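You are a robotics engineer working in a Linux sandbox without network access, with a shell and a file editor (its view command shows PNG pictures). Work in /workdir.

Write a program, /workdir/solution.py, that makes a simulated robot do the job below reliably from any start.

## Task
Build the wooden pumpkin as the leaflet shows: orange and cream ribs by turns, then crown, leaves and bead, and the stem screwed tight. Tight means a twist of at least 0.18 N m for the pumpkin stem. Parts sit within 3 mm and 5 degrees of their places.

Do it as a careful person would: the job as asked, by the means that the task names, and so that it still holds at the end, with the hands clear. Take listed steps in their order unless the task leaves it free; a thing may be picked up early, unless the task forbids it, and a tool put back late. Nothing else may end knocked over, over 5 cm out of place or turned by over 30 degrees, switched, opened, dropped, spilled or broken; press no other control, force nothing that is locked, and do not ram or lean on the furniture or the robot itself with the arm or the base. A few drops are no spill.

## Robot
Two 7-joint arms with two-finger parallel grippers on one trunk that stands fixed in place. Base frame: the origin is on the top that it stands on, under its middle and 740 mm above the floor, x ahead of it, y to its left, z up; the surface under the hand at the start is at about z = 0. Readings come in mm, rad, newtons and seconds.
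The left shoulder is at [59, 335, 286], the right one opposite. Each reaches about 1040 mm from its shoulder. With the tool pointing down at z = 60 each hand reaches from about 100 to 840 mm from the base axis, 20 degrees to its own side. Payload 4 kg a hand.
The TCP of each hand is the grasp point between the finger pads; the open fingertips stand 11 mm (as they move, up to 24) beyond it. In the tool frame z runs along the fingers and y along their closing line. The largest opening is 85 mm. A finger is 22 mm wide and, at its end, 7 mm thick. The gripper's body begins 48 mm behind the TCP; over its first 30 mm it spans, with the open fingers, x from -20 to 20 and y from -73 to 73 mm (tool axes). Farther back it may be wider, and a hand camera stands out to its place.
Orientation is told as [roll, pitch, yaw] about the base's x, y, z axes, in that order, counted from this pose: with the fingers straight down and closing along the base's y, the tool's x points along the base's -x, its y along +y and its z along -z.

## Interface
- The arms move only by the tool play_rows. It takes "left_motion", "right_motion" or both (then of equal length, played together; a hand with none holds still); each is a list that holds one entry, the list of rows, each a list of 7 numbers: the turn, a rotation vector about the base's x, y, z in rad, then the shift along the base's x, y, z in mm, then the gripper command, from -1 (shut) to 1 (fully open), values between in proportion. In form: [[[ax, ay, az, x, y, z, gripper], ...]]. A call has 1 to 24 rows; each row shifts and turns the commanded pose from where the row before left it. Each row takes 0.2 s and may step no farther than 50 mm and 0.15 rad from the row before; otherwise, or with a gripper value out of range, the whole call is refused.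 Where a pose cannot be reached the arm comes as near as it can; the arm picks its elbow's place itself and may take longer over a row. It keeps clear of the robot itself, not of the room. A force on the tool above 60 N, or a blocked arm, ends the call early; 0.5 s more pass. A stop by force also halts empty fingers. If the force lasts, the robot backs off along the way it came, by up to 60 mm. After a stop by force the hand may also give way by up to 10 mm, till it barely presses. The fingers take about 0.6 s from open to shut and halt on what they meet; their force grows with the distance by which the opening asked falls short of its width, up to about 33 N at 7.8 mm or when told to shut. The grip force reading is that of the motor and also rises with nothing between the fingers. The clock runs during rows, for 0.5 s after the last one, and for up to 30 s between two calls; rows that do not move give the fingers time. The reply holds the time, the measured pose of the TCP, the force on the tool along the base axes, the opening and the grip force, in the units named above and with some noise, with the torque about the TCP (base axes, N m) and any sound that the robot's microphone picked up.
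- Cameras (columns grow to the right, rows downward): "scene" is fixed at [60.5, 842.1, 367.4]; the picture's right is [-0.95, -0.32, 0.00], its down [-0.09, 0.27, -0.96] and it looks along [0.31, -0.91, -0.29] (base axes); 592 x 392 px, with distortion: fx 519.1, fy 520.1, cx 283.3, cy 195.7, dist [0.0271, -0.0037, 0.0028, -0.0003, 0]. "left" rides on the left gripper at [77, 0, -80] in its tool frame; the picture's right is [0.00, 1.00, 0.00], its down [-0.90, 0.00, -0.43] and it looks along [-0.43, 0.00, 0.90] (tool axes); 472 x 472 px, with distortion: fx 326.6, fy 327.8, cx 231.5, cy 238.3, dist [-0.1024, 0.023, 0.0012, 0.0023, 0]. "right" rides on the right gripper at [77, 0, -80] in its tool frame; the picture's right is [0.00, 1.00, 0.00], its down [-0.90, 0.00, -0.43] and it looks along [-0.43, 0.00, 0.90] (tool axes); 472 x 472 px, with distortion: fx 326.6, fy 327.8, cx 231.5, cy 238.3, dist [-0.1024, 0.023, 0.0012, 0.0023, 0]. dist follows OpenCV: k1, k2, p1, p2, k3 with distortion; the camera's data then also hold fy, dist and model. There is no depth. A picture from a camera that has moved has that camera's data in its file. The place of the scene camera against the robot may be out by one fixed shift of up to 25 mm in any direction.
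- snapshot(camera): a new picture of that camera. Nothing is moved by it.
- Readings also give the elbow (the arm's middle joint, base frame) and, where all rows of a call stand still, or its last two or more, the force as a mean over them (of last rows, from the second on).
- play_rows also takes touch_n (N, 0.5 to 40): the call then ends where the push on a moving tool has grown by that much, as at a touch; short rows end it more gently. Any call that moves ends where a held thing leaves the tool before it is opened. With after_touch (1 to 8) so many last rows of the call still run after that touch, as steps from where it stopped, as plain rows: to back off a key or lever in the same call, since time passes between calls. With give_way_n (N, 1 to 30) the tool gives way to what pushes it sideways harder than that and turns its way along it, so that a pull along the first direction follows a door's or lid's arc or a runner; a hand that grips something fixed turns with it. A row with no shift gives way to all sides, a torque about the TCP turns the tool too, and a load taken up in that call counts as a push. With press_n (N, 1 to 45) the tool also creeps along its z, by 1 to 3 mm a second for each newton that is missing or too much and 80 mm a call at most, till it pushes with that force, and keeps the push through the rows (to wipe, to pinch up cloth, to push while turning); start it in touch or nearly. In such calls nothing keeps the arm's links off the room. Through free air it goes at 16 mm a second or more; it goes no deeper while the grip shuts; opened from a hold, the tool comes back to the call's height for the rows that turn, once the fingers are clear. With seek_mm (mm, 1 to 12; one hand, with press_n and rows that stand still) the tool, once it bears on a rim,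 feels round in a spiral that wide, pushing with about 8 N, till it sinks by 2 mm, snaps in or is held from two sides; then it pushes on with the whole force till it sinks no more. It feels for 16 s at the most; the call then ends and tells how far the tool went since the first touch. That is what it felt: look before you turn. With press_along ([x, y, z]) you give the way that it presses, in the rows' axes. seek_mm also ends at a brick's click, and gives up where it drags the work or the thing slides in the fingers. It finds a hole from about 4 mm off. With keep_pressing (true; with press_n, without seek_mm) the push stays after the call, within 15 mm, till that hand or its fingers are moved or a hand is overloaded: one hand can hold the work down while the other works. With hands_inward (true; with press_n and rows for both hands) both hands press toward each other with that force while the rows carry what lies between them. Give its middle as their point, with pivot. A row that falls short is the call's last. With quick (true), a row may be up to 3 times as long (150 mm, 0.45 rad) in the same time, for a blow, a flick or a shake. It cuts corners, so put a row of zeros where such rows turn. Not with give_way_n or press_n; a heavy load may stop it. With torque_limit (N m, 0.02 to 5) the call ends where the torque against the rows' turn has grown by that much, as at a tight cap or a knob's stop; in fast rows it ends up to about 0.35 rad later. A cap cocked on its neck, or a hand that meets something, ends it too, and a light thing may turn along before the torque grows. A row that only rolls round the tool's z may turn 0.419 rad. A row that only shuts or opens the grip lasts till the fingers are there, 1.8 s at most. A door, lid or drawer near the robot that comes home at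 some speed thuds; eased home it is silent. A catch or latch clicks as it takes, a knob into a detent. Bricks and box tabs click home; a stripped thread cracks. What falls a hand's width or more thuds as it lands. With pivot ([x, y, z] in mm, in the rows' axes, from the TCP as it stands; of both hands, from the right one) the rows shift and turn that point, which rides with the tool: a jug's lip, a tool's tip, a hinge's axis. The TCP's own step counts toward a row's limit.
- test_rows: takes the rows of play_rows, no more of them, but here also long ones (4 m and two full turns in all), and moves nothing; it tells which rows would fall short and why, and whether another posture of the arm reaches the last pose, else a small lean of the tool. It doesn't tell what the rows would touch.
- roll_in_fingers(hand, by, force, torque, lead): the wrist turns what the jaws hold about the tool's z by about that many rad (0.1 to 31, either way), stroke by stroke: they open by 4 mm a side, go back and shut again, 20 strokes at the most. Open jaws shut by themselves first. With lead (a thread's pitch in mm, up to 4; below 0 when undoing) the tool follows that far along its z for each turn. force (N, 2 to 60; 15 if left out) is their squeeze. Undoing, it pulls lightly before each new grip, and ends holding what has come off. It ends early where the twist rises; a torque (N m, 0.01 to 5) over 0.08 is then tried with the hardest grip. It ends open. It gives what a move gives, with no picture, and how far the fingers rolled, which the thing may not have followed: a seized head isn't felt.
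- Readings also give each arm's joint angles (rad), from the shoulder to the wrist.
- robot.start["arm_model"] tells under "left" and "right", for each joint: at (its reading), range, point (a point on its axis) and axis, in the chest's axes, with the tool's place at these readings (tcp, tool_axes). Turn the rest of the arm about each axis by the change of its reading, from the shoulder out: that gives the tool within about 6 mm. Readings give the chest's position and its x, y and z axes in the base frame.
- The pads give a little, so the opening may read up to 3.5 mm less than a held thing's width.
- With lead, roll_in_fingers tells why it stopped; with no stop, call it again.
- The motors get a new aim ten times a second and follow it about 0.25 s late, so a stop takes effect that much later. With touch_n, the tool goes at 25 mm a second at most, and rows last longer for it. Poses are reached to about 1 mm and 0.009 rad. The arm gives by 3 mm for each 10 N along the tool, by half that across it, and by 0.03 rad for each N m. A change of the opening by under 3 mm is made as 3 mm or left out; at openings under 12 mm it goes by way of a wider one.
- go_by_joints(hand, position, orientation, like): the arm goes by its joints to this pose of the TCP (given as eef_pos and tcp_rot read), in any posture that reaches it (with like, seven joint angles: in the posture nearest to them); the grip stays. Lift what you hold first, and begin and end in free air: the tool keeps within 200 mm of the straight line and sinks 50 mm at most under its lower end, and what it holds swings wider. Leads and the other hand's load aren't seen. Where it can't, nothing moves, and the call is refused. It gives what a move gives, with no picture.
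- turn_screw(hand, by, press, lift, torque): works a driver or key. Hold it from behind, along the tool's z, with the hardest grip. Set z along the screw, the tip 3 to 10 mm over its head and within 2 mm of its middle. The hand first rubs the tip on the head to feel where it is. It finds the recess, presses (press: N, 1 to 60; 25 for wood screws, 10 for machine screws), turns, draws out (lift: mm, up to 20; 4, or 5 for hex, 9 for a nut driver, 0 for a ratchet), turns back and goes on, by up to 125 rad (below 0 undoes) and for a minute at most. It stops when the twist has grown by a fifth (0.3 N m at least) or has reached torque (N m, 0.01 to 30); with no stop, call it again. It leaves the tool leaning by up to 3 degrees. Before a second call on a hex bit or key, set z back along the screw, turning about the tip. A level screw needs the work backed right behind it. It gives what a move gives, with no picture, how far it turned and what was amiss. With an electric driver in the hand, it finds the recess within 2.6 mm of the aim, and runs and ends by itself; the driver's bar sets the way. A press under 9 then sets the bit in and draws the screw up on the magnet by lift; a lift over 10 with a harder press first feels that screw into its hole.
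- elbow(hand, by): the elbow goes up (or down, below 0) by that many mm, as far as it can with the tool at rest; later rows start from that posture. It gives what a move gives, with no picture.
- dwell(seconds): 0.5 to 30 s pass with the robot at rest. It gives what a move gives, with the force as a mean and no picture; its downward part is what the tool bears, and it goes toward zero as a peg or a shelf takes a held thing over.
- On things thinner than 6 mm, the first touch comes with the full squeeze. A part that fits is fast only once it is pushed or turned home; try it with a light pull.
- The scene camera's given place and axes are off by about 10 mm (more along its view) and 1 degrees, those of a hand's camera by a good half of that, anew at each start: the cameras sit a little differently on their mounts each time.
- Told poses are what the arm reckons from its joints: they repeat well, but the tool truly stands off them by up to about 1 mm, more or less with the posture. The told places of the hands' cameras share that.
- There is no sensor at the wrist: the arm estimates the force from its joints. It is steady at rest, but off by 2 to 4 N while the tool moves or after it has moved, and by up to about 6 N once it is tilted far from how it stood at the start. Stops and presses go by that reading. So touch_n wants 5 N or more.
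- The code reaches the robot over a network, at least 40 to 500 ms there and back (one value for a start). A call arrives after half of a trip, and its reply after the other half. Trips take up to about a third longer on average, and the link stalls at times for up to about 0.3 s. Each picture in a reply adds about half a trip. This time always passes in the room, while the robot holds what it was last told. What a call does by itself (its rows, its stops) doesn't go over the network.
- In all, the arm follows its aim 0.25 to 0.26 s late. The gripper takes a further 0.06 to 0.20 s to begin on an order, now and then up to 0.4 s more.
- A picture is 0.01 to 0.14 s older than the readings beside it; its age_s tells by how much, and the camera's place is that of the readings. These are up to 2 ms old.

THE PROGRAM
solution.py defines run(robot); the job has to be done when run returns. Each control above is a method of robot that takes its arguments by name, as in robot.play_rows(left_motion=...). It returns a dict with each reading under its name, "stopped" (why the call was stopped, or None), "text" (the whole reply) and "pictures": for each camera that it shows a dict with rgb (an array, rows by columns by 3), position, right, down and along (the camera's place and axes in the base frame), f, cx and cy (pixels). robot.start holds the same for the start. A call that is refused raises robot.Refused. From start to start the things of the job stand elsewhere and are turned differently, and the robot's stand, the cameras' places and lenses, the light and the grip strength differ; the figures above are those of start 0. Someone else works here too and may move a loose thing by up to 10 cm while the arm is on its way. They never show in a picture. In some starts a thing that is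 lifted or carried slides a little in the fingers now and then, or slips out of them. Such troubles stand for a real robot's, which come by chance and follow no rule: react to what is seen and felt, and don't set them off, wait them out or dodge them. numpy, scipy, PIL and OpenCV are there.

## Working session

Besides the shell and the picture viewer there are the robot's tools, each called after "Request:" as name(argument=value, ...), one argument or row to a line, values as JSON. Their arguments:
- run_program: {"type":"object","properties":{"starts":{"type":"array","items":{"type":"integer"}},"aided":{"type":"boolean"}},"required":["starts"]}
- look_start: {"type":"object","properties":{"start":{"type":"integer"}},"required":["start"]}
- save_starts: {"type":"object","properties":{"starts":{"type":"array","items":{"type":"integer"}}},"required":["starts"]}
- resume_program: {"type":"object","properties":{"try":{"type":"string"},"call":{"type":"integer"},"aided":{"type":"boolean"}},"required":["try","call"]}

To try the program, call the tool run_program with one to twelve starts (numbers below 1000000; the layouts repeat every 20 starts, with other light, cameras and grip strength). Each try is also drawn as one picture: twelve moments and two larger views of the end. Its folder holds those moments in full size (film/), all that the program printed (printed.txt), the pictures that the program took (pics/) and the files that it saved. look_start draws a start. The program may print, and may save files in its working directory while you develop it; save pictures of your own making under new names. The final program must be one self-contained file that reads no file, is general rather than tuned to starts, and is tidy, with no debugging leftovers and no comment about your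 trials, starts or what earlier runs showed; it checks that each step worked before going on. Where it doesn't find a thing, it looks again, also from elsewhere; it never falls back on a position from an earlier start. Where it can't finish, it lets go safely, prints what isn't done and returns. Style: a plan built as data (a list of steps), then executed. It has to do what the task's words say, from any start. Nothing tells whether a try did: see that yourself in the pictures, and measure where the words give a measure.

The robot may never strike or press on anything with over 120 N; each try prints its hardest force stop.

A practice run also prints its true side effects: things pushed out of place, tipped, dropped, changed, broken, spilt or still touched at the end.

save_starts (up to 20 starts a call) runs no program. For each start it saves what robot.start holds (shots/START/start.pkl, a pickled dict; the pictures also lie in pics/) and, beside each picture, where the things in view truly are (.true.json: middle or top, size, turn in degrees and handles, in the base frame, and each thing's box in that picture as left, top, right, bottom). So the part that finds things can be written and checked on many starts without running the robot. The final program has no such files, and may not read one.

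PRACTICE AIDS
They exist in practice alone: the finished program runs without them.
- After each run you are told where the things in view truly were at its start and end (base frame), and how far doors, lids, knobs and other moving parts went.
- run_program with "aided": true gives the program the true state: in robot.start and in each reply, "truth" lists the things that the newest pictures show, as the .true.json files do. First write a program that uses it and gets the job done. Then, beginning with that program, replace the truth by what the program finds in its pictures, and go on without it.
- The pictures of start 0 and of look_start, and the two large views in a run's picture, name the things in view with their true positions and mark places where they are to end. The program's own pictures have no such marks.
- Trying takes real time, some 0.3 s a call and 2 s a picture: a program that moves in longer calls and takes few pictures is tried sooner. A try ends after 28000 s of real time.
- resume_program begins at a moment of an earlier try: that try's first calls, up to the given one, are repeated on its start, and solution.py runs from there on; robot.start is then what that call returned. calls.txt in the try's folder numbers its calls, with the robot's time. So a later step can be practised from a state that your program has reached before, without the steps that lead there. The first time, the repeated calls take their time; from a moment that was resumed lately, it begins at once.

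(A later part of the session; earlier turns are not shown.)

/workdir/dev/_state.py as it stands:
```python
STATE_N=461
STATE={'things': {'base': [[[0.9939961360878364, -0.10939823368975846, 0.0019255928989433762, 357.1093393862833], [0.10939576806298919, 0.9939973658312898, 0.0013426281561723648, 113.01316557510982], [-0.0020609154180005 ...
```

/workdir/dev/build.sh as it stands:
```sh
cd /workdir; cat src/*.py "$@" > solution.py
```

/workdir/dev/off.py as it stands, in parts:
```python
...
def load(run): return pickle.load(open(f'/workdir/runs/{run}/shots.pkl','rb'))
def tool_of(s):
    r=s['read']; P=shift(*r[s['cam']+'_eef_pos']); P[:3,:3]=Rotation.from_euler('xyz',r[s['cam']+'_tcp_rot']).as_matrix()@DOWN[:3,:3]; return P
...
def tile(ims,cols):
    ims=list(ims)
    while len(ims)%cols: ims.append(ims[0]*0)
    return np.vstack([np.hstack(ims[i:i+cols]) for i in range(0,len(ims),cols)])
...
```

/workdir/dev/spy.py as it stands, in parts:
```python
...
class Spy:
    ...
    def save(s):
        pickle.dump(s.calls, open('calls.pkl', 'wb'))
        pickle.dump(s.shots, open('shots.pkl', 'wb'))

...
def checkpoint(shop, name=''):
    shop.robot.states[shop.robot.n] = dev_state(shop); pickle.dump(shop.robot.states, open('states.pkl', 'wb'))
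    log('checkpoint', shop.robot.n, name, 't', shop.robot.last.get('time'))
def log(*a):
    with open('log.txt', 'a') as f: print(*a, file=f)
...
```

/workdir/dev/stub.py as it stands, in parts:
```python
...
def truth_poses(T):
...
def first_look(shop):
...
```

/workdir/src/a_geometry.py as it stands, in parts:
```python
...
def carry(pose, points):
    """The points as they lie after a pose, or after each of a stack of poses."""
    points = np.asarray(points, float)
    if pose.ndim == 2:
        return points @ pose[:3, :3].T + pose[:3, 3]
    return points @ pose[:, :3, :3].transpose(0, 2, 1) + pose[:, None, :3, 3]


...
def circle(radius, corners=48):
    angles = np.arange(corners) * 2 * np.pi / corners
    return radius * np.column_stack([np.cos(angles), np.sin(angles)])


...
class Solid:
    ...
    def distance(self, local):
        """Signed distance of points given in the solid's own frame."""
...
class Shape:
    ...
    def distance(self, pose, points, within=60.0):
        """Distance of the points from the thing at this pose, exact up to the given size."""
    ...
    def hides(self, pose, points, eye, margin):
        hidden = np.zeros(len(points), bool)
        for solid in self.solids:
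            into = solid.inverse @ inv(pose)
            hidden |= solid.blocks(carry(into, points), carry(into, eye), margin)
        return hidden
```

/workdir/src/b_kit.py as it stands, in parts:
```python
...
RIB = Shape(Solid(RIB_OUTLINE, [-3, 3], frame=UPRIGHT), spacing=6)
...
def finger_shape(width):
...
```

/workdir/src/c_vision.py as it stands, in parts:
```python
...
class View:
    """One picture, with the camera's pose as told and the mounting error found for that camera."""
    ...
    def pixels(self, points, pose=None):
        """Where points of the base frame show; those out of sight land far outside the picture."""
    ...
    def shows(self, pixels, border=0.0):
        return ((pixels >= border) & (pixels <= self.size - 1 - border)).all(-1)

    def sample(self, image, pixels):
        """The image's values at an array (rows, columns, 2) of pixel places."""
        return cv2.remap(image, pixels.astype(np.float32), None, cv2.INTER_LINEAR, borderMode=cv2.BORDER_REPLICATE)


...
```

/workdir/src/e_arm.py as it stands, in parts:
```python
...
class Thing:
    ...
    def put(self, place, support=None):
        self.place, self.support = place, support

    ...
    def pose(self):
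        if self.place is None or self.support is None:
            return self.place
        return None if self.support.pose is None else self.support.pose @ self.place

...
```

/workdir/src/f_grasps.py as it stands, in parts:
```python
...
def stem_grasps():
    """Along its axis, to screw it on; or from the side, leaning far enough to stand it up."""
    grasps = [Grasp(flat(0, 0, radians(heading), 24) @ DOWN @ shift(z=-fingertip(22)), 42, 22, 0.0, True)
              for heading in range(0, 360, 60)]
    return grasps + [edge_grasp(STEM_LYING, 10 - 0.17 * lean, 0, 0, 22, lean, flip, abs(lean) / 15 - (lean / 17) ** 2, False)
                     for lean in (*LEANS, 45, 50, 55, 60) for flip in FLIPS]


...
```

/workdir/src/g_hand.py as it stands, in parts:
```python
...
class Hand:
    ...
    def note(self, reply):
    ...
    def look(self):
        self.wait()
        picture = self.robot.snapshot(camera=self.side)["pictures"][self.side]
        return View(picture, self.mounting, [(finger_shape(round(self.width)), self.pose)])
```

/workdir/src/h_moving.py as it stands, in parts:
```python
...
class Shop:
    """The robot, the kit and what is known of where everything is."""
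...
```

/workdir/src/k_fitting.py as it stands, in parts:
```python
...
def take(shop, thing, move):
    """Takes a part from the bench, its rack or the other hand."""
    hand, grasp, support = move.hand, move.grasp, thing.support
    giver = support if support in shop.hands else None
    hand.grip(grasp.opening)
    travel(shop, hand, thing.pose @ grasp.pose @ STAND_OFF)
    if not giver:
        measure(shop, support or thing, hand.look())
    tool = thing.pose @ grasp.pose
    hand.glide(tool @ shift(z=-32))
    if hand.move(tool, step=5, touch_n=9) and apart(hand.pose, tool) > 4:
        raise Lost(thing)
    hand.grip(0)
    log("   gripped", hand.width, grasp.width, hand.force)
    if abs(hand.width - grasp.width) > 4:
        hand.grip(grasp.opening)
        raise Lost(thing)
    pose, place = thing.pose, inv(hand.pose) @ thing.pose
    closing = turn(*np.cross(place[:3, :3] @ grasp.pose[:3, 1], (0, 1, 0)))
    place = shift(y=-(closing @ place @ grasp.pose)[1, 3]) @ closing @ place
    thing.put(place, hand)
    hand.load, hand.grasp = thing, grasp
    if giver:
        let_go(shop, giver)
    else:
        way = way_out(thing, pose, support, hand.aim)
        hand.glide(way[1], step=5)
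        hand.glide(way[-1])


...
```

View /tmp/a.png

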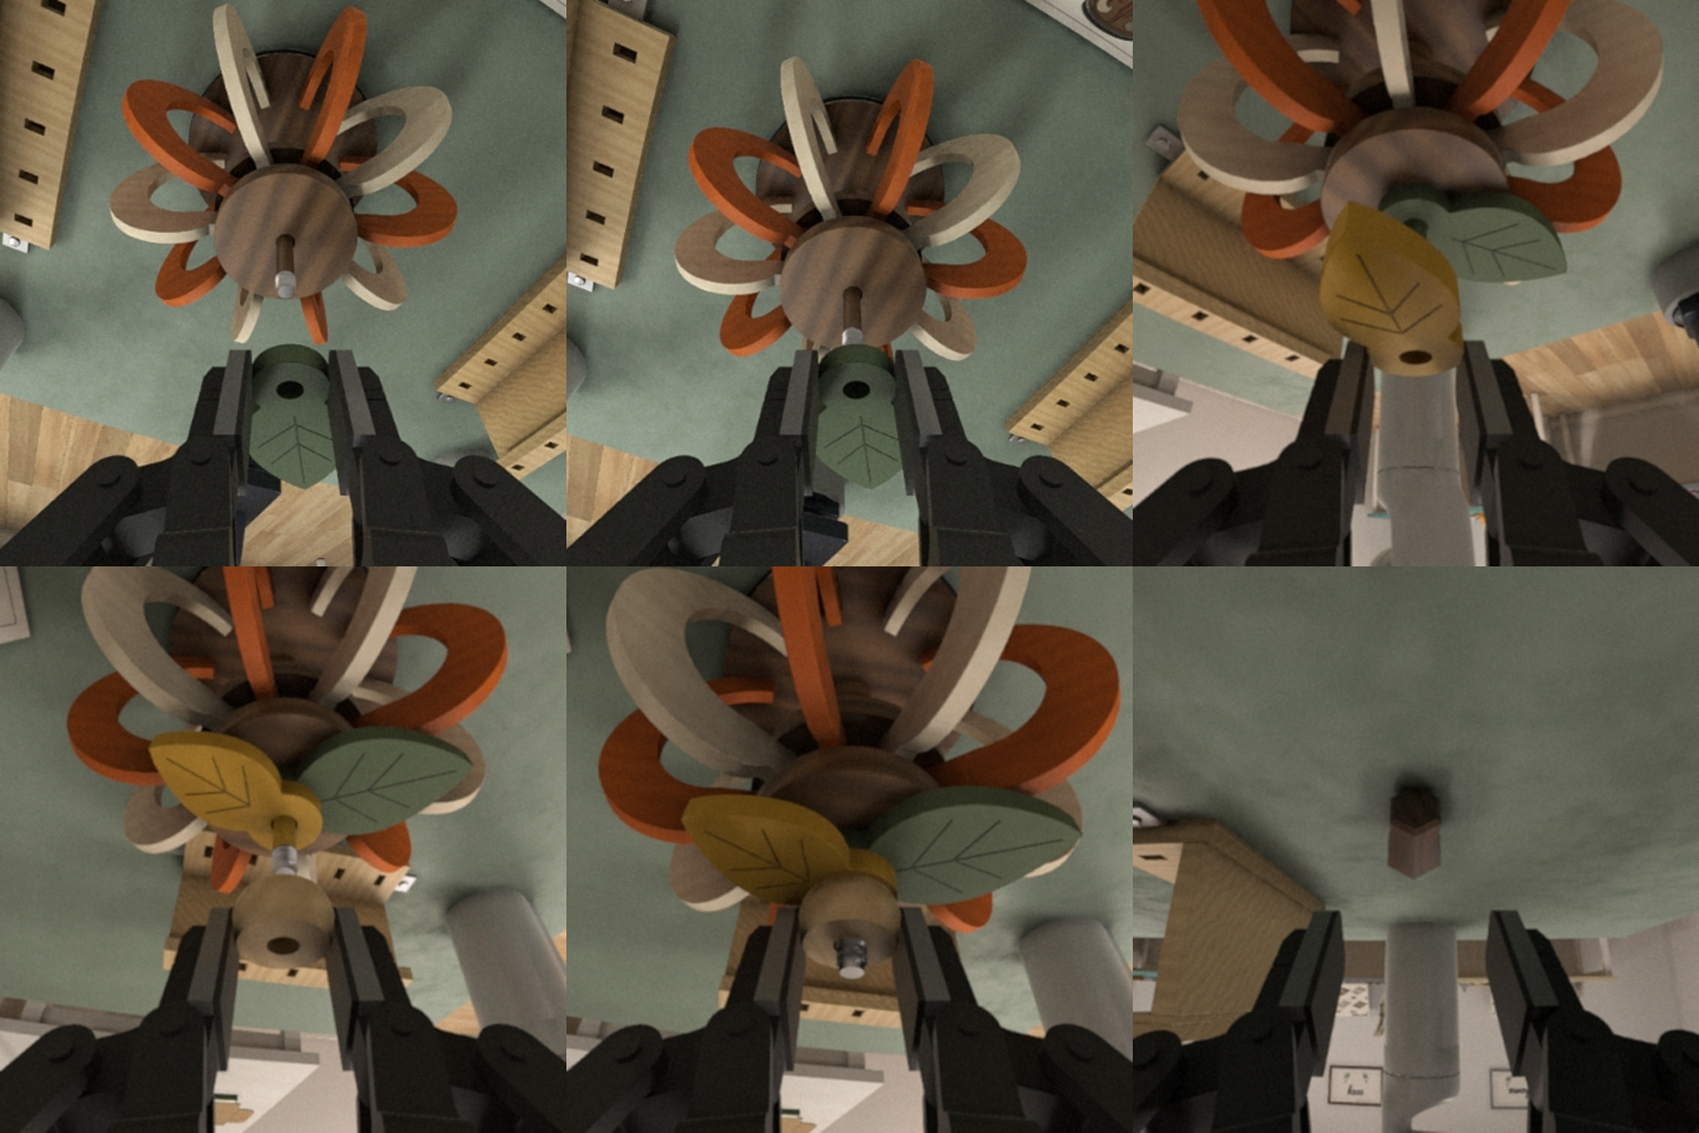

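```bash
cd /workdir
python - <<'E'
s=open('src/k_fitting.py').read()
s=s.replace("if abs(hand.width - grasp.width) > 4:","if abs(hand.width - grasp.width) > 0.2 * grasp.width + 2:")
open('src/k_fitting.py','w').write(s)
s=open('src/f_grasps.py').read()
s=s.replace("0, 0, 22, lean, flip, abs","0, 0, 26, lean, flip, abs")
open('src/f_grasps.py','w').write(s)
E
cat > dev/x1.py <<'E'

def screw_tight(shop, hand):
    checkpoint(shop, "stem on rod")
    hand.look()
    for by, lead in ((6.28, 1.25), (6.28, 1.25), (31, 1.25), (31, 1.25)):
        z = hand.pose[2, 3]
        hand.note(shop.robot.roll_in_fingers(hand=hand.side, by=by, force=20, torque=0.25, lead=lead))
        hand.aim, hand.opening = hand.pose, hand.width
        hand.look()
        log('ROLL', by, hand.pose[2, 3] - z, hand.reply["text"][:900], [t for t in shop.robot.truth if 'stem' in t['name']])
_work = work
def work(shop): _work(shop, [n for n, t in shop.things.items() if n != 'stem'])
E
grep checkpoint runs/015_start2/log.txt | head -1; grep -h -A12 stem shots/2/pics/000_right.true.json | head -30;  sh dev/build.sh dev/spy.py dev/stub.py dev/w1.py dev/x1.py
```

```text
checkpoint 84 calibrated t 203.6
{"time_s": 0.0, "things": [{"name": "pumpkin base", "centre": [358.0, 114.0, 92.0], "size": [140.0, 140.0, 184.0], "yaw": 7.0, "tilt": 0, "foot_top_z": [0.0, 184.0], "box": [387, -9, 482, 150]}, {"name": "orange rib", "centre": [216.0, 282.0, 69.0], "size": [82.0, 6.0, 128.0], "yaw": -90.0, "tilt": 0, "foot_top_z": [5.0, 134.0]}, {"name": "orange rib", "centre": [258.0, 282.0, 69.0], "size": [82.0, 6.0, 128.0], "yaw": -90.0, "tilt": 0, "foot_top_z": [5.0, 134.0]}, {"name": "orange rib", "centre": [300.0, 282.0, 69.0], "size": [82.0, 6.0, 128.0], "yaw": -90.0, "tilt": 0, "foot_top_z": [5.0, 134.0]}, {"name": "orange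 rib", "centre": [342.0, 282.0, 69.0], "size": [82.0, 6.0, 128.0], "yaw": -90.0, "tilt": 0, "foot_top_z": [5.0, 134.0]}, {"name": "orange rib", "centre": [384.0, 282.0, 69.0], "size": [82.0, 6.0, 128.0], "yaw": -90.0, "tilt": 0, "foot_top_z": [5.0, 134.0]}, {"name": "cream rib", "centre": [216.0, -183.0, 69.0], "size": [82.0, 6.0, 128.0], "yaw": 90.0, "tilt": 0, "foot_top_z": [5.0, 134.0]}, {"name": "cream rib", "centre": [258.0, -183.0, 69.0], "size": [82.0, 6.0, 128.0], "yaw": 90.0, "tilt": 0, "foot_top_z": [5.0, 134.0]}, {"name": "cream rib", "centre": [300.0, -183.0, 69.0], "size": [82.0, 6.0, 128.0], "yaw": 90.0, "tilt": 0, "foot_top_z": [5.0, 134.0], "box": [129, -12, 192, 5]}, {"name": "cream rib", "centre": [342.0, -183.0, 69.0], "size": [82.0, 6.0, 128.0], "yaw": 90.0, "tilt": 0, "foot_top_z": [5.0, 134.0], "box": [53, 22, 196, 60]}, {"name": "cream rib", "centre": [384.0, -183.0, 69.0], "size": [82.0, 6.0, 128.0], "yaw": 90.0, "tilt": 0, "foot_top_z": [5.0, 134.0], "box": [66, 95, 197, 112]}, {"name": "crown disc", "centre": [113.0, 138.0, 6.0], "size": [66.0, 66.0, 12.0], "yaw": -140.0, "tilt": 0, "foot_top_z": [0.0, 12.0]}, {"name": "large leaf", "centre": [386.0, 417.0, 4.0], "size": [79.0, 39.0, 8.0], "yaw": -120.0, "tilt": 0, "foot_top_z": [0.0, 8.0]}, {"name": "small leaf", "centre": [224.0, -383.0, 4.0], "size": [63.0, 29.0, 8.0], "yaw": 34.0, "tilt": 0, "foot_top_z": [0.0, 8.0]}, {"name": "wooden bead", "centre": [241.0, -306.0, 7.0], "size": [28.0, 28.0, 14.0], "yaw": 165.0, "tilt": 0, "foot_top_z": [0.0, 14.0]}, {"name": "pumpkin stem", "centre": [407.0, -345.0, 12.0], "size": [32.0, 28.0, 45.0], "yaw": 85.0, "tilt": 94, "foot_top_z": [-3.0, 28.0], "box": [-16, 102, 26, 154]}]}
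```

Request:
run_program(
  starts=[2,7,13],
  aided=true,
)

```text
start 2: the program ran to its end; ended at 446 s after 141 calls; force stops 0; side effects: none; picture: runs/018_start2/film.png
truly, at the start (base frame, mm): pumpkin base middle [358.0, 114.0, 92.0], turned 7.0 degrees; orange rib middle [216.0, 282.0, 69.0], turned -90.0 degrees; orange rib middle [258.0, 282.0, 69.0], turned -90.0 degrees; orange rib middle [300.0, 282.0, 69.0], turned -90.0 degrees; orange rib middle [342.0, 282.0, 69.0], turned -90.0 degrees; orange rib middle [384.0, 282.0, 69.0], turned -90.0 degrees; cream rib middle [216.0, -183.0, 69.0], turned 90.0 degrees; cream rib middle [258.0, -183.0, 69.0], turned 90.0 degrees; cream rib middle [300.0, -183.0, 69.0], turned 90.0 degrees; cream rib middle [342.0, -183.0, 69.0], turned 90.0 degrees; cream rib middle [384.0, -183.0, 69.0], turned 90.0 degrees; crown disc middle [113.0, 138.0, 6.0], turned -140.0 degrees; large leaf middle [386.0, 417.0, 4.0], turned -120.0 degrees; small leaf middle [224.0, -383.0, 4.0], turned 34.0 degrees; wooden bead middle [241.0, -306.0, 7.0], turned 165.0 degrees; pumpkin stem middle [407.0, -345.0, 12.0], turned 85.0 degrees
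truly, at the end (base frame, mm): pumpkin base middle [360.0, 114.0, 92.0], turned 2.0 degrees; orange rib middle [216.0, 282.0, 69.0], turned -90.0 degrees; orange rib middle [258.0, 282.0, 69.0], turned -90.0 degrees; orange rib middle [300.0, 282.0, 69.0], turned -90.0 degrees; orange rib middle [342.0, 282.0, 69.0], turned -90.0 degrees; orange rib middle [384.0, 282.0, 69.0], turned -90.0 degrees; cream rib middle [216.0, -183.0, 69.0], turned 90.0 degrees; cream rib middle [258.0, -183.0, 69.0], turned 90.0 degrees; cream rib middle [300.0, -183.0, 69.0], turned 90.0 degrees; cream rib middle [342.0, -183.0, 69.0], turned 90.0 degrees; cream rib middle [384.0, -183.0, 69.0], turned 90.0 degrees; crown disc middle [113.0, 138.0, 6.0], turned -140.0 degrees; large leaf middle [386.0, 417.0, 4.0], turned -120.0 degrees; small leaf middle [224.0, -383.0, 4.0], turned 34.0 degrees; wooden bead middle [241.0, -306.0, 7.0], turned 165.0 degrees; pumpkin stem middle [360.0, 114.0, 198.0], turned 33.0 degrees
not found ['leaflet']

start 7: the program ran to its end; ended at 271 s after 132 calls; force stops 0; side effects: none; picture: runs/018_start7/film.png
truly, at the start (base frame, mm): pumpkin base middle [258.0, -360.0, 92.0], turned 146.0 degrees; orange rib middle [165.0, -142.0, 69.0], turned -45.0 degrees; orange rib middle [195.0, -113.0, 69.0], turned -45.0 degrees; orange rib middle [224.0, -83.0, 69.0], turned -45.0 degrees; orange rib middle [254.0, -53.0, 69.0], turned -45.0 degrees; orange rib middle [284.0, -24.0, 69.0], turned -45.0 degrees; cream rib middle [494.0, -471.0, 69.0], turned 135.0 degrees; cream rib middle [524.0, -442.0, 69.0], turned 135.0 degrees; cream rib middle [553.0, -412.0, 69.0], turned 135.0 degrees; cream rib middle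 [583.0, -382.0, 69.0], turned 135.0 degrees; cream rib middle [613.0, -352.0, 69.0], turned 135.0 degrees; crown disc middle [-50.0, -176.0, 6.0], turned 94.0 degrees; large leaf middle [149.0, 162.0, 4.0], turned 19.0 degrees; small leaf middle [481.0, -678.0, 4.0], turned -79.0 degrees; wooden bead middle [718.0, -542.0, 7.0], turned 45.0 degrees; pumpkin stem middle [773.0, -450.0, 12.0], turned 158.0 degrees
truly, at the end (base frame, mm): pumpkin base middle [258.0, -360.0, 92.0], turned 146.0 degrees; orange rib middle [165.0, -142.0, 69.0], turned -45.0 degrees; orange rib middle [195.0, -113.0, 69.0], turned -45.0 degrees; orange rib middle [224.0, -83.0, 69.0], turned -45.0 degrees; orange rib middle [254.0, -53.0, 69.0], turned -45.0 degrees; orange rib middle [284.0, -24.0, 69.0], turned -45.0 degrees; cream rib middle [494.0, -471.0, 69.0], turned 135.0 degrees; cream rib middle [524.0, -442.0, 69.0], turned 135.0 degrees; cream rib middle [553.0, -412.0, 69.0], turned 135.0 degrees; cream rib middle [583.0, -382.0, 69.0], turned 135.0 degrees; cream rib middle [613.0, -352.0, 69.0], turned 135.0 degrees; crown disc middle [-50.0, -176.0, 6.0], turned 94.0 degrees; large leaf middle [149.0, 162.0, 4.0], turned 19.0 degrees; small leaf middle [481.0, -678.0, 4.0], turned -79.0 degrees; wooden bead middle [718.0, -542.0, 7.0], turned 45.0 degrees; pumpkin stem middle [412.0, -97.0, 12.0], turned -174.0 degrees
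not found ['leaflet']
FAILED stopped in row 14 (right hand): the held thing left the tool; the commanded pose is now the measured one 131

start 13: the program ran to its end; ended at 421 s after 139 calls; force stops 0; side effects: none; picture: runs/018_start13/film.png
truly, at the start (base frame, mm): pumpkin base middle [333.0, 344.0, 92.0], turned -54.0 degrees; orange rib middle [216.0, 532.0, 69.0], turned -90.0 degrees; orange rib middle [258.0, 532.0, 69.0], turned -90.0 degrees; orange rib middle [300.0, 532.0, 69.0], turned -90.0 degrees; orange rib middle [342.0, 532.0, 69.0], turned -90.0 degrees; orange rib middle [384.0, 532.0, 69.0], turned -90.0 degrees; cream rib middle [216.0, 67.0, 69.0], turned 90.0 degrees; cream rib middle [258.0, 67.0, 69.0], turned 90.0 degrees; cream rib middle [300.0, 67.0, 69.0], turned 90.0 degrees; cream rib middle [342.0, 67.0, 69.0], turned 90.0 degrees; cream rib middle [384.0, 67.0, 69.0], turned 90.0 degrees; crown disc middle [168.0, 713.0, 6.0], turned -146.0 degrees; large leaf middle [344.0, 667.0, 4.0], turned -123.0 degrees; small leaf middle [211.0, -125.0, 4.0], turned -99.0 degrees; wooden bead middle [279.0, -69.0, 7.0], turned 43.0 degrees; pumpkin stem middle [372.0, -192.0, 12.0], turned 152.0 degrees
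truly, at the end (base frame, mm): pumpkin base middle [332.0, 344.0, 92.0], turned -58.0 degrees; orange rib middle [216.0, 532.0, 69.0], turned -90.0 degrees; orange rib middle [258.0, 532.0, 69.0], turned -90.0 degrees; orange rib middle [300.0, 532.0, 69.0], turned -90.0 degrees; orange rib middle [342.0, 532.0, 69.0], turned -90.0 degrees; orange rib middle [384.0, 532.0, 69.0], turned -90.0 degrees; cream rib middle [216.0, 67.0, 69.0], turned 90.0 degrees; cream rib middle [258.0, 67.0, 69.0], turned 90.0 degrees; cream rib middle [300.0, 67.0, 69.0], turned 90.0 degrees; cream rib middle [342.0, 67.0, 69.0], turned 90.0 degrees; cream rib middle [384.0, 67.0, 69.0], turned 90.0 degrees; crown disc middle [168.0, 713.0, 6.0], turned -146.0 degrees; large leaf middle [344.0, 667.0, 4.0], turned -123.0 degrees; small leaf middle [211.0, -125.0, 4.0], turned -99.0 degrees; pumpkin stem middle [332.0, 344.0, 198.0], turned -102.0 degrees; leaflet middle [612.0, 344.0, 133.0], turned -96.0 degrees
not found ['leaflet']
```

```bash
cd /workdir; sed -n '4,$p' runs/018_start2/log.txt | cut -c1-420 | grep -v "^left_\|^chest\|elbow\|joint ang\|measure base"; echo; sed -n '4,$p' runs/018_start13/log.txt | cut -c1-250 | grep -v "^left_\|^right_\|^chest\|elbow\|joint ang\|measure base";  sed -n '4,$p' runs/018_start7/log.txt | cut -c1-250
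```

```text
stem right cost 6.5 to [300. -50.   0.] call 84 t 203.7 cpu 12
   measure stem 0.83 82 [-0.01 -1.14  0.12] [-0.  -0.   1.1]
   gripped 28.4 26 [ 0.6 -0.7 -0.6]
   hold stem 0.79 45 [ 0.11  0.77 -0.03] [-3.33 10.6   5.45] width 28.4 TRUE [ 0.04 -1.36  0.96] tilt 0 (mine 0.4) yaw 30.0 (mine -60.0)
   measure stem 0.83 81 [-0.29  0.6   0.  ] [0.   0.   9.79]
checkpoint 103 stem t 246.2
stem right cost 0.93 to base call 103 t 246.2 cpu 14
   measure stem 0.82 74 [ 0.4  -0.28  0.  ] [  0.    0.  -10.1]
   gripped 26.7 22 [0.5 0.6 0.1]
   hold stem 0.83 78 [-1.3   1.14  0.23] [-1.58 19.97 12.15] width 26.7 TRUE [ 0.48 -0.62  0.35] tilt 0 (mine 1.1) yaw 36.0 (mine -54.0)
   hold stem 0.77 73 [-0.33 -0.43  0.11] [-1.15  6.12 -1.63] width 26.7 TRUE [ 0.83 -1.36 -0.57] tilt 1 (mine 0.6) yaw 37.0 (mine -53.4)
      sink to -2 [-1.48 -0.09  4.26] [0.3 2.  0.7] True
checkpoint 123 stem on rod t 281.2
ROLL 6.28 -0.6999999999999886 time: 317.6
right_eef_pos: [357.8, 114.2, 228.5]
right_tcp_rot: [-0.007, -0.024, 2.216]
right_wrist_force: [0.6, -0.2, 0.7]
right_mean force: [0.64, -0.13, 0.67]
right_moment: [0.0, 0.3, 0.12]
right_width: 40.3
right_gripper_force: 0.1
ROLL 6.28 -0.19999999999998863 time: 352.9
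right_eef_pos: [358.1, 113.7, 228.3]
right_tcp_rot: [0.0, -0.024, 2.225]
right_wrist_force: [-0.4, 0.4, 1.0]
right_mean force: [-0.4, 0.4, 0.94]
right_moment: [-0.1, -0.04, 0.03]
right_width: 39.9
right_gripper_force: 0.0
   [132] roll_in_fingers STOPPED: the twist at the wrist rose to the torque asked for
ROLL 31 -0.9000000000000057 time: 424.0
right_eef_pos: [358.3, 113.8, 227.4]
right_tcp_rot: [-0.019, -0.016, -3.131]
right_wrist_force: [0.4, 0.0, 0.3]
right_mean force: [0.38, 0.0, 0.34]
right_moment: [0.05, 0.02, -0.15]
right_width: 39.6
right_gripper_force: 0.1
   [135] roll_in_fingers STOPPED: the twist at the wrist rose to the torque asked for
ROLL 31 0.19999999999998863 time: 439.7
right_eef_pos: [357.6, 114.4, 227.6]
right_tcp_rot: [-0.014, -0.024, 2.674]
right_wrist_force: [0.9, -0.2, -0.9]
right_mean force: [1.0, -0.15, -0.91]
right_moment: [-0.03, 0.08, 0.0]
right_width: 38.9
right_gripper_force: 0.1
   seated 0.93 85 [-0.62 -0.38 -1.31] [ 7.4  -6.86 11.2 ] TRUE [1.02 1.   0.07] tilt 0 (mine 0.2) yaw 33.0 (mine -58.6)
checkpoint 141 stem t 445.2

stem right cost 6.15 to [ 400. -100.    0.] call 82 t 188.5 cpu 12
   measure stem 0.89 93 [-0.16 -0.59  2.23] [ 0.   -0.   -9.17]
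   gripped 28.8 26 [ 1.3 -0.4  4.5]
   hold stem 0.79 58 [-1.05  0.8  -0.03] [ -5.84  11.23 -26.1 ] width 28.8 TRUE [-0.68 -1.22  1.7 ] tilt 1 (mine 1.7) yaw -150.0 (mine 120.3)
   measure stem 0.93 97 [ 0.91 -0.38  0.  ] [ 0.    0.   -1.98]
checkpoint 101 stem t 226.7
stem left cost 1.82 to base call 101 t 226.7 cpu 12
   measure stem 0.9 80 [-0.01  0.36  0.  ] [ 0.    0.   -5.01]
   gripped 26.8 22 [ 0.6 -1.4  0.5]
   hold stem 0.91 87 [-0.53  0.03  0.03] [ 8.02 18.11 -4.43] width 26.8 TRUE [ 1.34  0.1  -0.69] tilt 0 (mine 1.2) yaw -99.0 (mine 170.4)
   hold stem 0.86 82 [-0.14 -0.23  0.06] [0.7  0.46 2.53] width 26.8 TRUE [ 1.3   0.32 -0.75] tilt 1 (mine 0.1) yaw -99.0 (mine 170.4)
      sink to -2 [-0.8  -1.06  4.2 ] [1.6 0.4 0. ] True
checkpoint 121 stem on rod t 263.4
ROLL 6.28 -0.6999999999999886 time: 298.3
ROLL 6.28 -1.1000000000000227 time: 332.1
ROLL 31 -1.3999999999999773 time: 393.4
   [133] roll_in_fingers STOPPED: the twist at the wrist rose to the torque asked for
ROLL 31 0.0 time: 415.9
   seated 0.57 52 [ 1.4   0.45 -2.36] [ -8.66 -23.81  12.36] TRUE [-0.97 -0.37 -0.81] tilt 0 (mine 0.1) yaw -102.0 (mine 167.4)
checkpoint 139 stem t 420.6
stem right cost 7.7 to [ 422.45 -200.     14.57] call 79 t 163.0 cpu 13
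   measure stem 1.0 94 [ 0.02 -0.73 -0.35] [ 0.  -0.   8.6]
   gripped 26.0 26 [-1.  -0.5 -0.4]
   hold stem 0.67 56 [ 0.39  1.55 -1.15] [ 25.18 -42.3   -7.45] width 25.3 TRUE [-0.21 -1.3   0.02] tilt 92 (mine 91.7) yaw -90.0 (mine 43.8)
   hold stem 0.64 53 [ 0.44  1.69 -2.16] [ 24.07 -65.9   -9.95] width 25.3 TRUE [-0.37 -1.37  0.59] tilt 92 (mine 90.3) yaw -90.0 (mine 78.1)
   measure stem 1.0 94 [ 0.04 -4.95 -0.59] [-0.   -0.   10.81]
checkpoint 98 stem t 198.9
stem left cost 10.41 to [300. 150.   0.] call 98 t 198.9 cpu 15
   measure stem 0.99 102 [-0.12  0.12  1.67] [ 0.    0.   -7.62]
   gripped 27.9 26 [ 2.  -1.6  1.8]
   hold stem 1.0 82 [-0.26 -0.21 -0.11] [ 5.68 22.48 -7.43] width 27.9 TRUE [-0.11  0.06  0.22] tilt 1 (mine 1.5) yaw 120.0 (mine 30.6)
   measure stem 1.0 103 [1.95 1.18 0.  ] [0.   0.   3.21]
checkpoint 119 stem t 239.5
stem right cost 2.89 to base call 119 t 239.5 cpu 16
   measure stem 0.95 84 [ 0.17 -0.06  0.  ] [  0.     0.   -12.95]
   gripped 26.8 22 [ 0.1 -0.5 -1.8]
   [131] play_rows STOPPED: stopped in row 14 (right hand): the held thing left the tool; the commanded pose is now the measured one
   [131] SOUND ['heard: thud']
FAILED stopped in row 14 (right hand): the held thing left the tool; the commanded pose is now the measured one 131
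```

```bash
cd /workdir; python - <<'E'
import pickle
for r in ('018_start2','018_start13'):
    C=pickle.load(open(f'runs/{r}/calls.pkl','rb'))
    for n,name,k,rep in C:
        if name=='roll_in_fingers':
            h=k['hand']; print(r,n,k['by'],{a:b for a,b in rep.items() if not a.startswith(('left','right','chest','truth'))}, rep[h+'_moment'], rep[h+'_eef_pos'], rep[h+'_tcp_rot'])
E
grep -n "roll" -A3 runs/018_start13/log.txt | tail -20 | cut -c1-300; ls runs/018_start13
```

```text
018_start2 126 6.28 {'stopped': None, 'time': 316.2, 'fingers rolled': 6.283, 'strokes': 3} [0.01, 0.3, 0.13] [357.8, 114.2, 228.5] [-0.007, -0.024, 2.216]
018_start2 129 6.28 {'stopped': None, 'time': 351.5, 'fingers rolled': 6.283, 'strokes': 3} [-0.1, -0.04, 0.02] [358.1, 113.7, 228.3] [0.0, -0.024, 2.225]
018_start2 132 31 {'stopped': 'the twist at the wrist rose to the torque asked for', 'time': 422.5, 'fingers rolled': 12.392, 'strokes': 6} [0.05, 0.02, -0.14] [358.3, 113.8, 227.4] [-0.019, -0.016, -3.131]
018_start2 135 31 {'stopped': 'the twist at the wrist rose to the torque asked for', 'time': 438.2, 'fingers rolled': 0.384, 'strokes': 2} [-0.04, 0.08, 0.01] [357.6, 114.4, 227.6] [-0.014, -0.024, 2.674]
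018_start13 124 6.28 {'stopped': None, 'time': 297.0, 'fingers rolled': 6.283, 'strokes': 3} [0.1, 0.19, -0.01] [332.1, 344.0, 228.8] [-0.004, -0.022, 0.879]
018_start13 127 6.28 {'stopped': None, 'time': 330.8, 'fingers rolled': 6.283, 'strokes': 3} [-0.16, 0.0, 0.01] [332.1, 344.1, 227.7] [-0.01, -0.025, 0.885]
018_start13 130 31 {'stopped': None, 'time': 392.1, 'fingers rolled': 12.915, 'strokes': 5} [0.05, 0.12, 0.02] [332.1, 344.3, 226.3] [-0.001, -0.021, 0.532]
018_start13 133 31 {'stopped': 'the twist at the wrist rose to the torque asked for', 'time': 414.6, 'fingers rolled': 0.035, 'strokes': 2} [-0.03, 0.12, 0.15] [331.8, 344.0, 226.3] [-0.005, 0.022, -2.819]
82:   [133] roll_in_fingers STOPPED: the twist at the wrist rose to the torque asked for
83-ROLL 31 0.0 time: 415.9
84-left_eef_pos: [331.8, 344.0, 226.3]
85-left_tcp_rot: [-0.005, 0.022, -2.819]
calls.pkl
calls.txt
film
film.png
log.txt
pics
printed.txt
shots.pkl
solution.py
states.pkl
```

```bash
cd /workdir
python - <<'E'
exec(open('dev/off.py').read())
ims=[]
for run in ('018_start13','009_start15'):
    S=load(run); print([(s['n'],s['cam'][0]) for s in S][:14])
    ims+=[cv2.resize(s['pic']['rgb'][...,::-1],(330,330),interpolation=cv2.INTER_AREA) for s in S[3:13]]
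cv2.imwrite('/tmp/a.png',tile(ims,5))
E
```

```text
[(0, 's'), (0, 'r'), (0, 'l'), (7, 'l'), (10, 'l'), (13, 'l'), (16, 'l'), (19, 'l'), (23, 'r'), (26, 'r'), (29, 'r'), (32, 'r'), (35, 'r'), (41, 'r')]
[(0, 's'), (0, 'r'), (0, 'l'), (8, 'l'), (10, 'l'), (12, 'l'), (14, 'l'), (16, 'l'), (20, 'r'), (22, 'r'), (24, 'r'), (26, 'r'), (28, 'r')]
```

View /tmp/a.png

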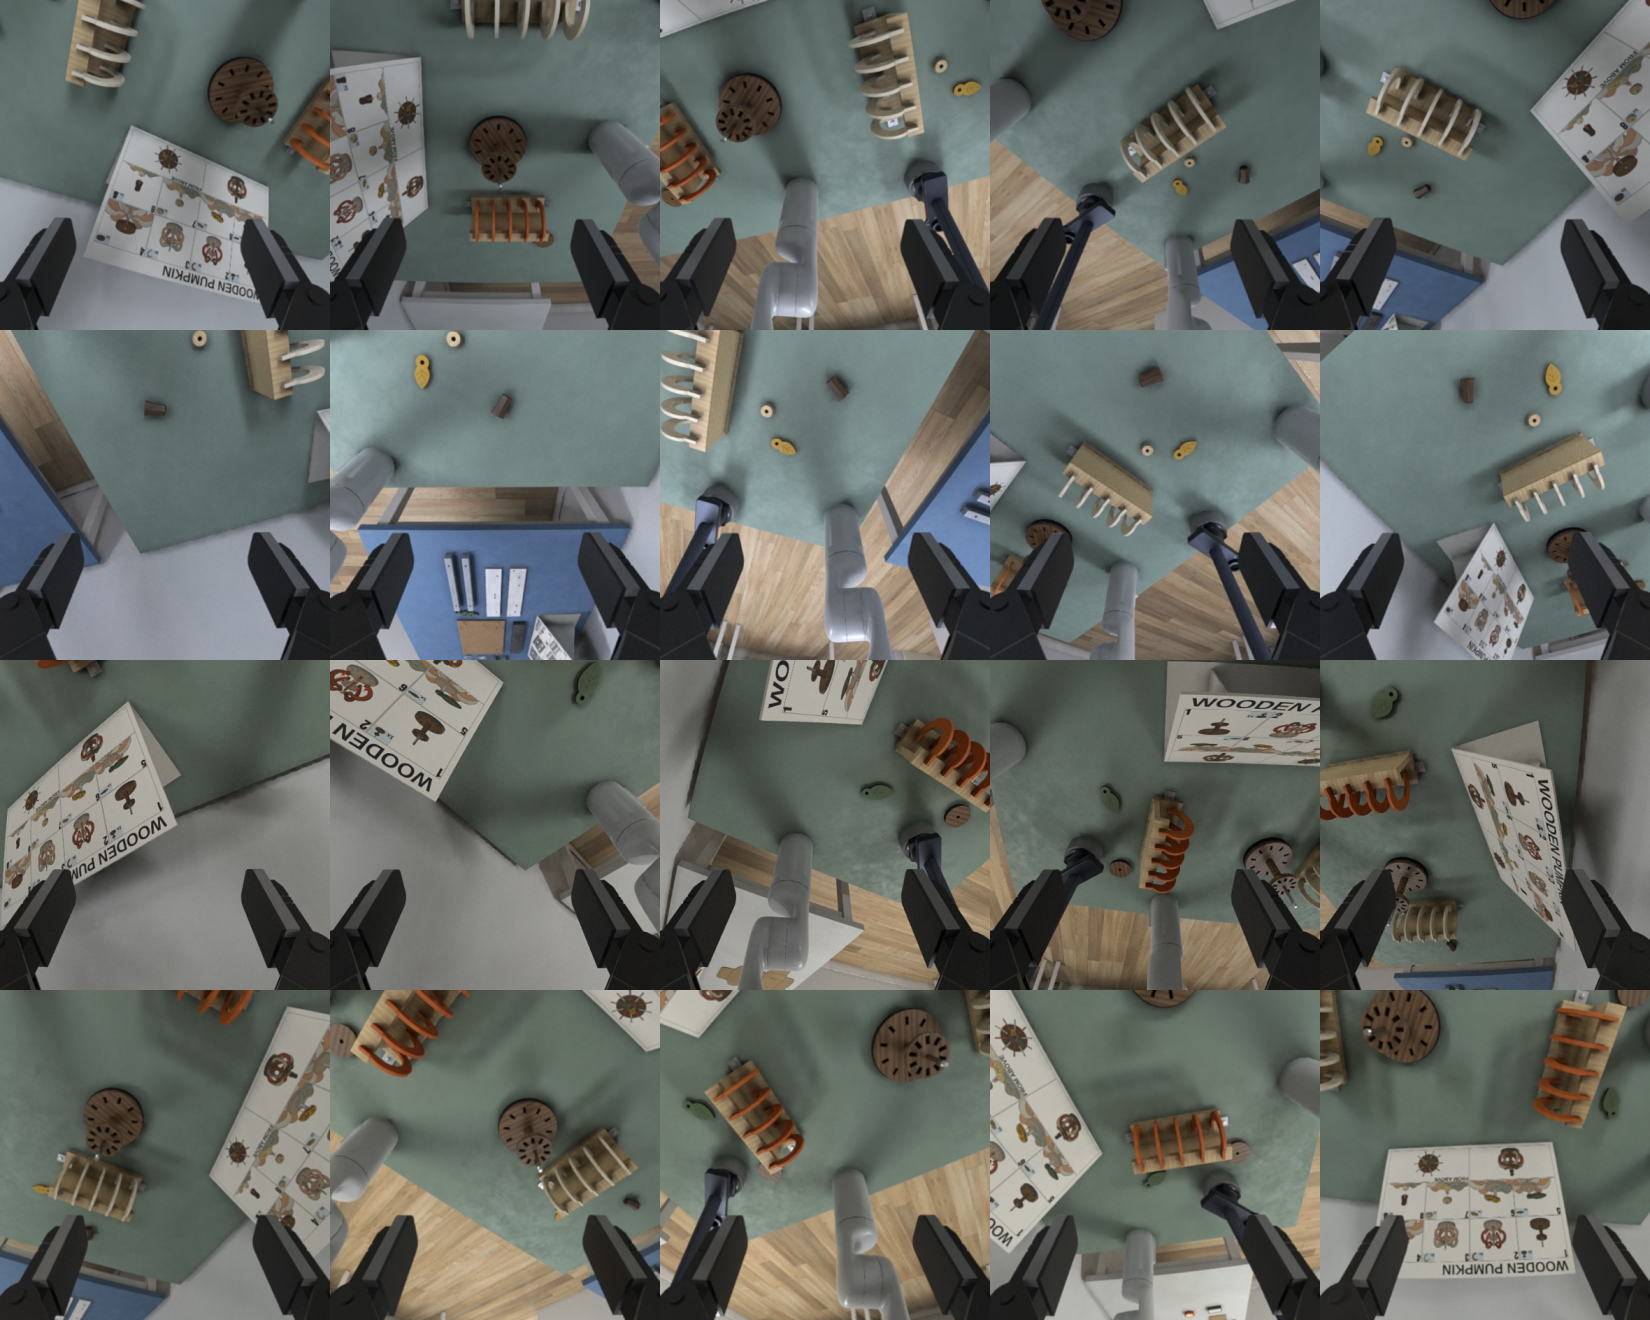

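```bash
cd /workdir; cat > dev/data.py <<'E'
exec(open('/workdir/dev/off.py').read())
RUNS=['009_start3','009_start5','009_start6','009_start15','011_start17','011_start19','014_start0','014_start2','014_start8','015_start7','018_start13']
class FakeRobot:
    Refused=KeyError; n=0; last={'time':0}
    def __init__(s,d): s.start=d
def survey_of(run):
    S=load(run); d=dict(S[0]['read']); d['pictures']={s['cam']:s['pic'] for s in S[:3]}
    shop=Shop(FakeRobot(d)); th={}
    for s in S[:13]:
        for t in s['truth']: th[(t['name'],tuple(t['centre'][:2]))]=t
    P=truth_poses(list(th.values()))
    views=[View(s['pic'],np.eye(4),[(finger_shape(85),tool_of(s))]) for s in S[3:13]]
    for v,s in zip(views,S[3:13]): v.side=s['cam']
    return shop,views,P
E
cat > dev/c1.py <<'E'
exec(open('dev/data.py').read())
rng=np.random.default_rng(0)
stats={}
for run in RUNS:
    shop,views,P=survey_of(run)
    for n,p in P.items(): shop.things[n].put(p)
    placed=shop.room.placed()+shop.room.fixed
    grid=np.array([(x,y,0.) for x in range(150,450,15) for y in range(-250,250,15)])
    for side in('left','right'):
        V=[v for v in views if v.side==side]
        px=np.vstack([v.sample(v.smooth,v.pixels(grid)[None])[0][v.shows(v.pixels(grid))] for v in V]); L=np.log(px+4); ref=np.median(L-L[:,1:2],0)
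        print(run,side,ref[[0,2]],end=' bright ')
        for v in V:
            L=np.log(v.smooth+4); C=L-L[...,1:2]-ref; m=norm(C,axis=-1)<0.06; g=np.median(L[...,1][m]); print(int(np.exp(g)),end=' ')
            F=np.dstack([C[...,0],C[...,2],L[...,1]-g])
            stats.setdefault('table',[]).append(F[m][::200])
            for n,t in shop.things.items():
                if t.pose is None: continue
                q=rng.uniform(t.shape.low,t.shape.high,(3000,3)); q=carry(t.pose,q); q=q[t.shape.distance(t.pose,q)<(-2.5 if t.shape is RIB else -3.5)][:100]
                if not len(q): continue
                u=v.pixels(q); ok=v.shows(u,3)&(norm(q-v.pose[:3,3],axis=1)<750)
                for s,p in placed+v.hiding:
                    if s is t.shape and np.allclose(p,t.pose): continue
                    if ok.any(): ok[ok]=~s.hides(p,q[ok],v.pose[:3,3],6)
                if ok.any(): stats.setdefault(n.rstrip(' 12345').replace('orange rack','rack').replace('cream rack','rack'),[]).append(v.sample(F,u[ok][None])[0])
        print()
for n,a in stats.items():
    b=np.array([np.median(x,0) for x in a if len(x)>5]); a=np.vstack(a)
    print(f'{n:12s}',len(a),'view medians q5/50/95',np.quantile(b,[.05,.5,.95],axis=0).T.ravel(),' pixels q20/80',np.quantile(a,[.2,.8],axis=0).T.ravel())
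pickle.dump(stats,open('/tmp/stats.pkl','wb'))
im=np.full((700,1400,3),255,np.uint8); cols=[(0,0,0),(255,0,0),(0,160,0),(0,0,255),(200,200,0),(200,0,200),(0,200,200),(128,128,128),(0,100,255),(120,0,0),(0,60,120)]
for k,(n,a) in enumerate(stats.items()):
    a=np.vstack(a); a=a[rng.permutation(len(a))[:900]]
    for r,b,l in a: cv2.circle(im,(int(150+350*r),int(150-350*b)),1,cols[k],-1); cv2.circle(im,(int(850+350*r),int(300-200*l)),1,cols[k],-1)
    cv2.putText(im,n,(10,400+22*k),0,.6,cols[k],2)
cv2.imwrite('/tmp/a.png',im)
E
OMP_NUM_THREADS=1 timeout 500 python dev/c1.py
```

```text
009_start3 left [-0.06 -0.13] bright 94 102 105 104 103 Traceback (most recent call last):
  File "/workdir/dev/c1.py", line 11, in <module>
    px=np.vstack([v.sample(v.smooth,v.pixels(grid)[None])[0][v.shows(v.pixels(grid))] for v in V]); L=np.log(px+4); ref=np.median(L-L[:,1:2],0)
    return _nx.concatenate(arrs, 0, dtype=dtype, casting=casting)
           ~~~~~~~~~~~~~~~^^^^^^^^^^^^^^^^^^^^^^^^^^^^^^^^^^^^^^^
ValueError: need at least one array to concatenate
```

View /tmp/a.png

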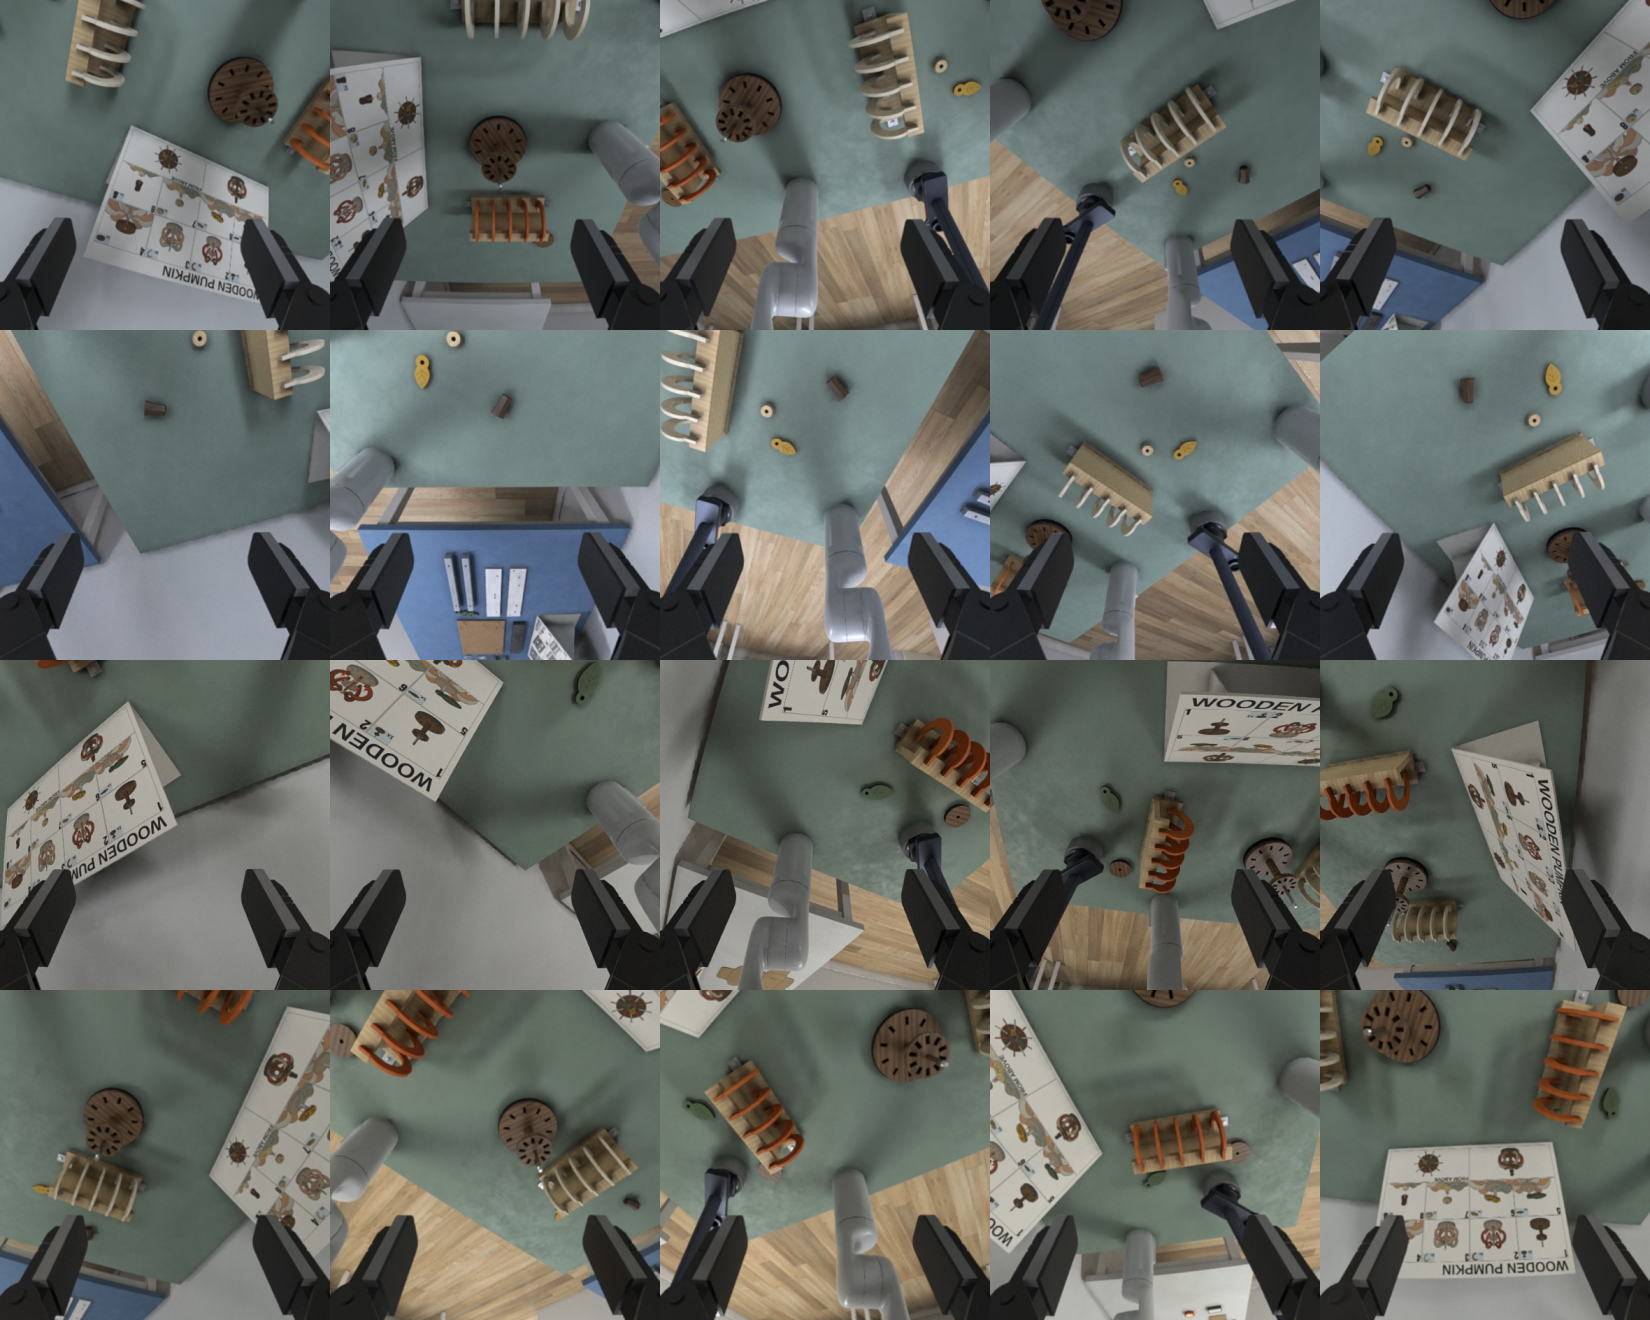

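```bash
cd /workdir; cat > dev/x2.py <<'E'

def run(robot):
    robot = Spy(robot)
    try:
        first_look(Shop(robot))
    finally:
        robot.save()
E
sh dev/build.sh dev/spy.py dev/stub.py dev/x2.py
```

```text
(no output)
```

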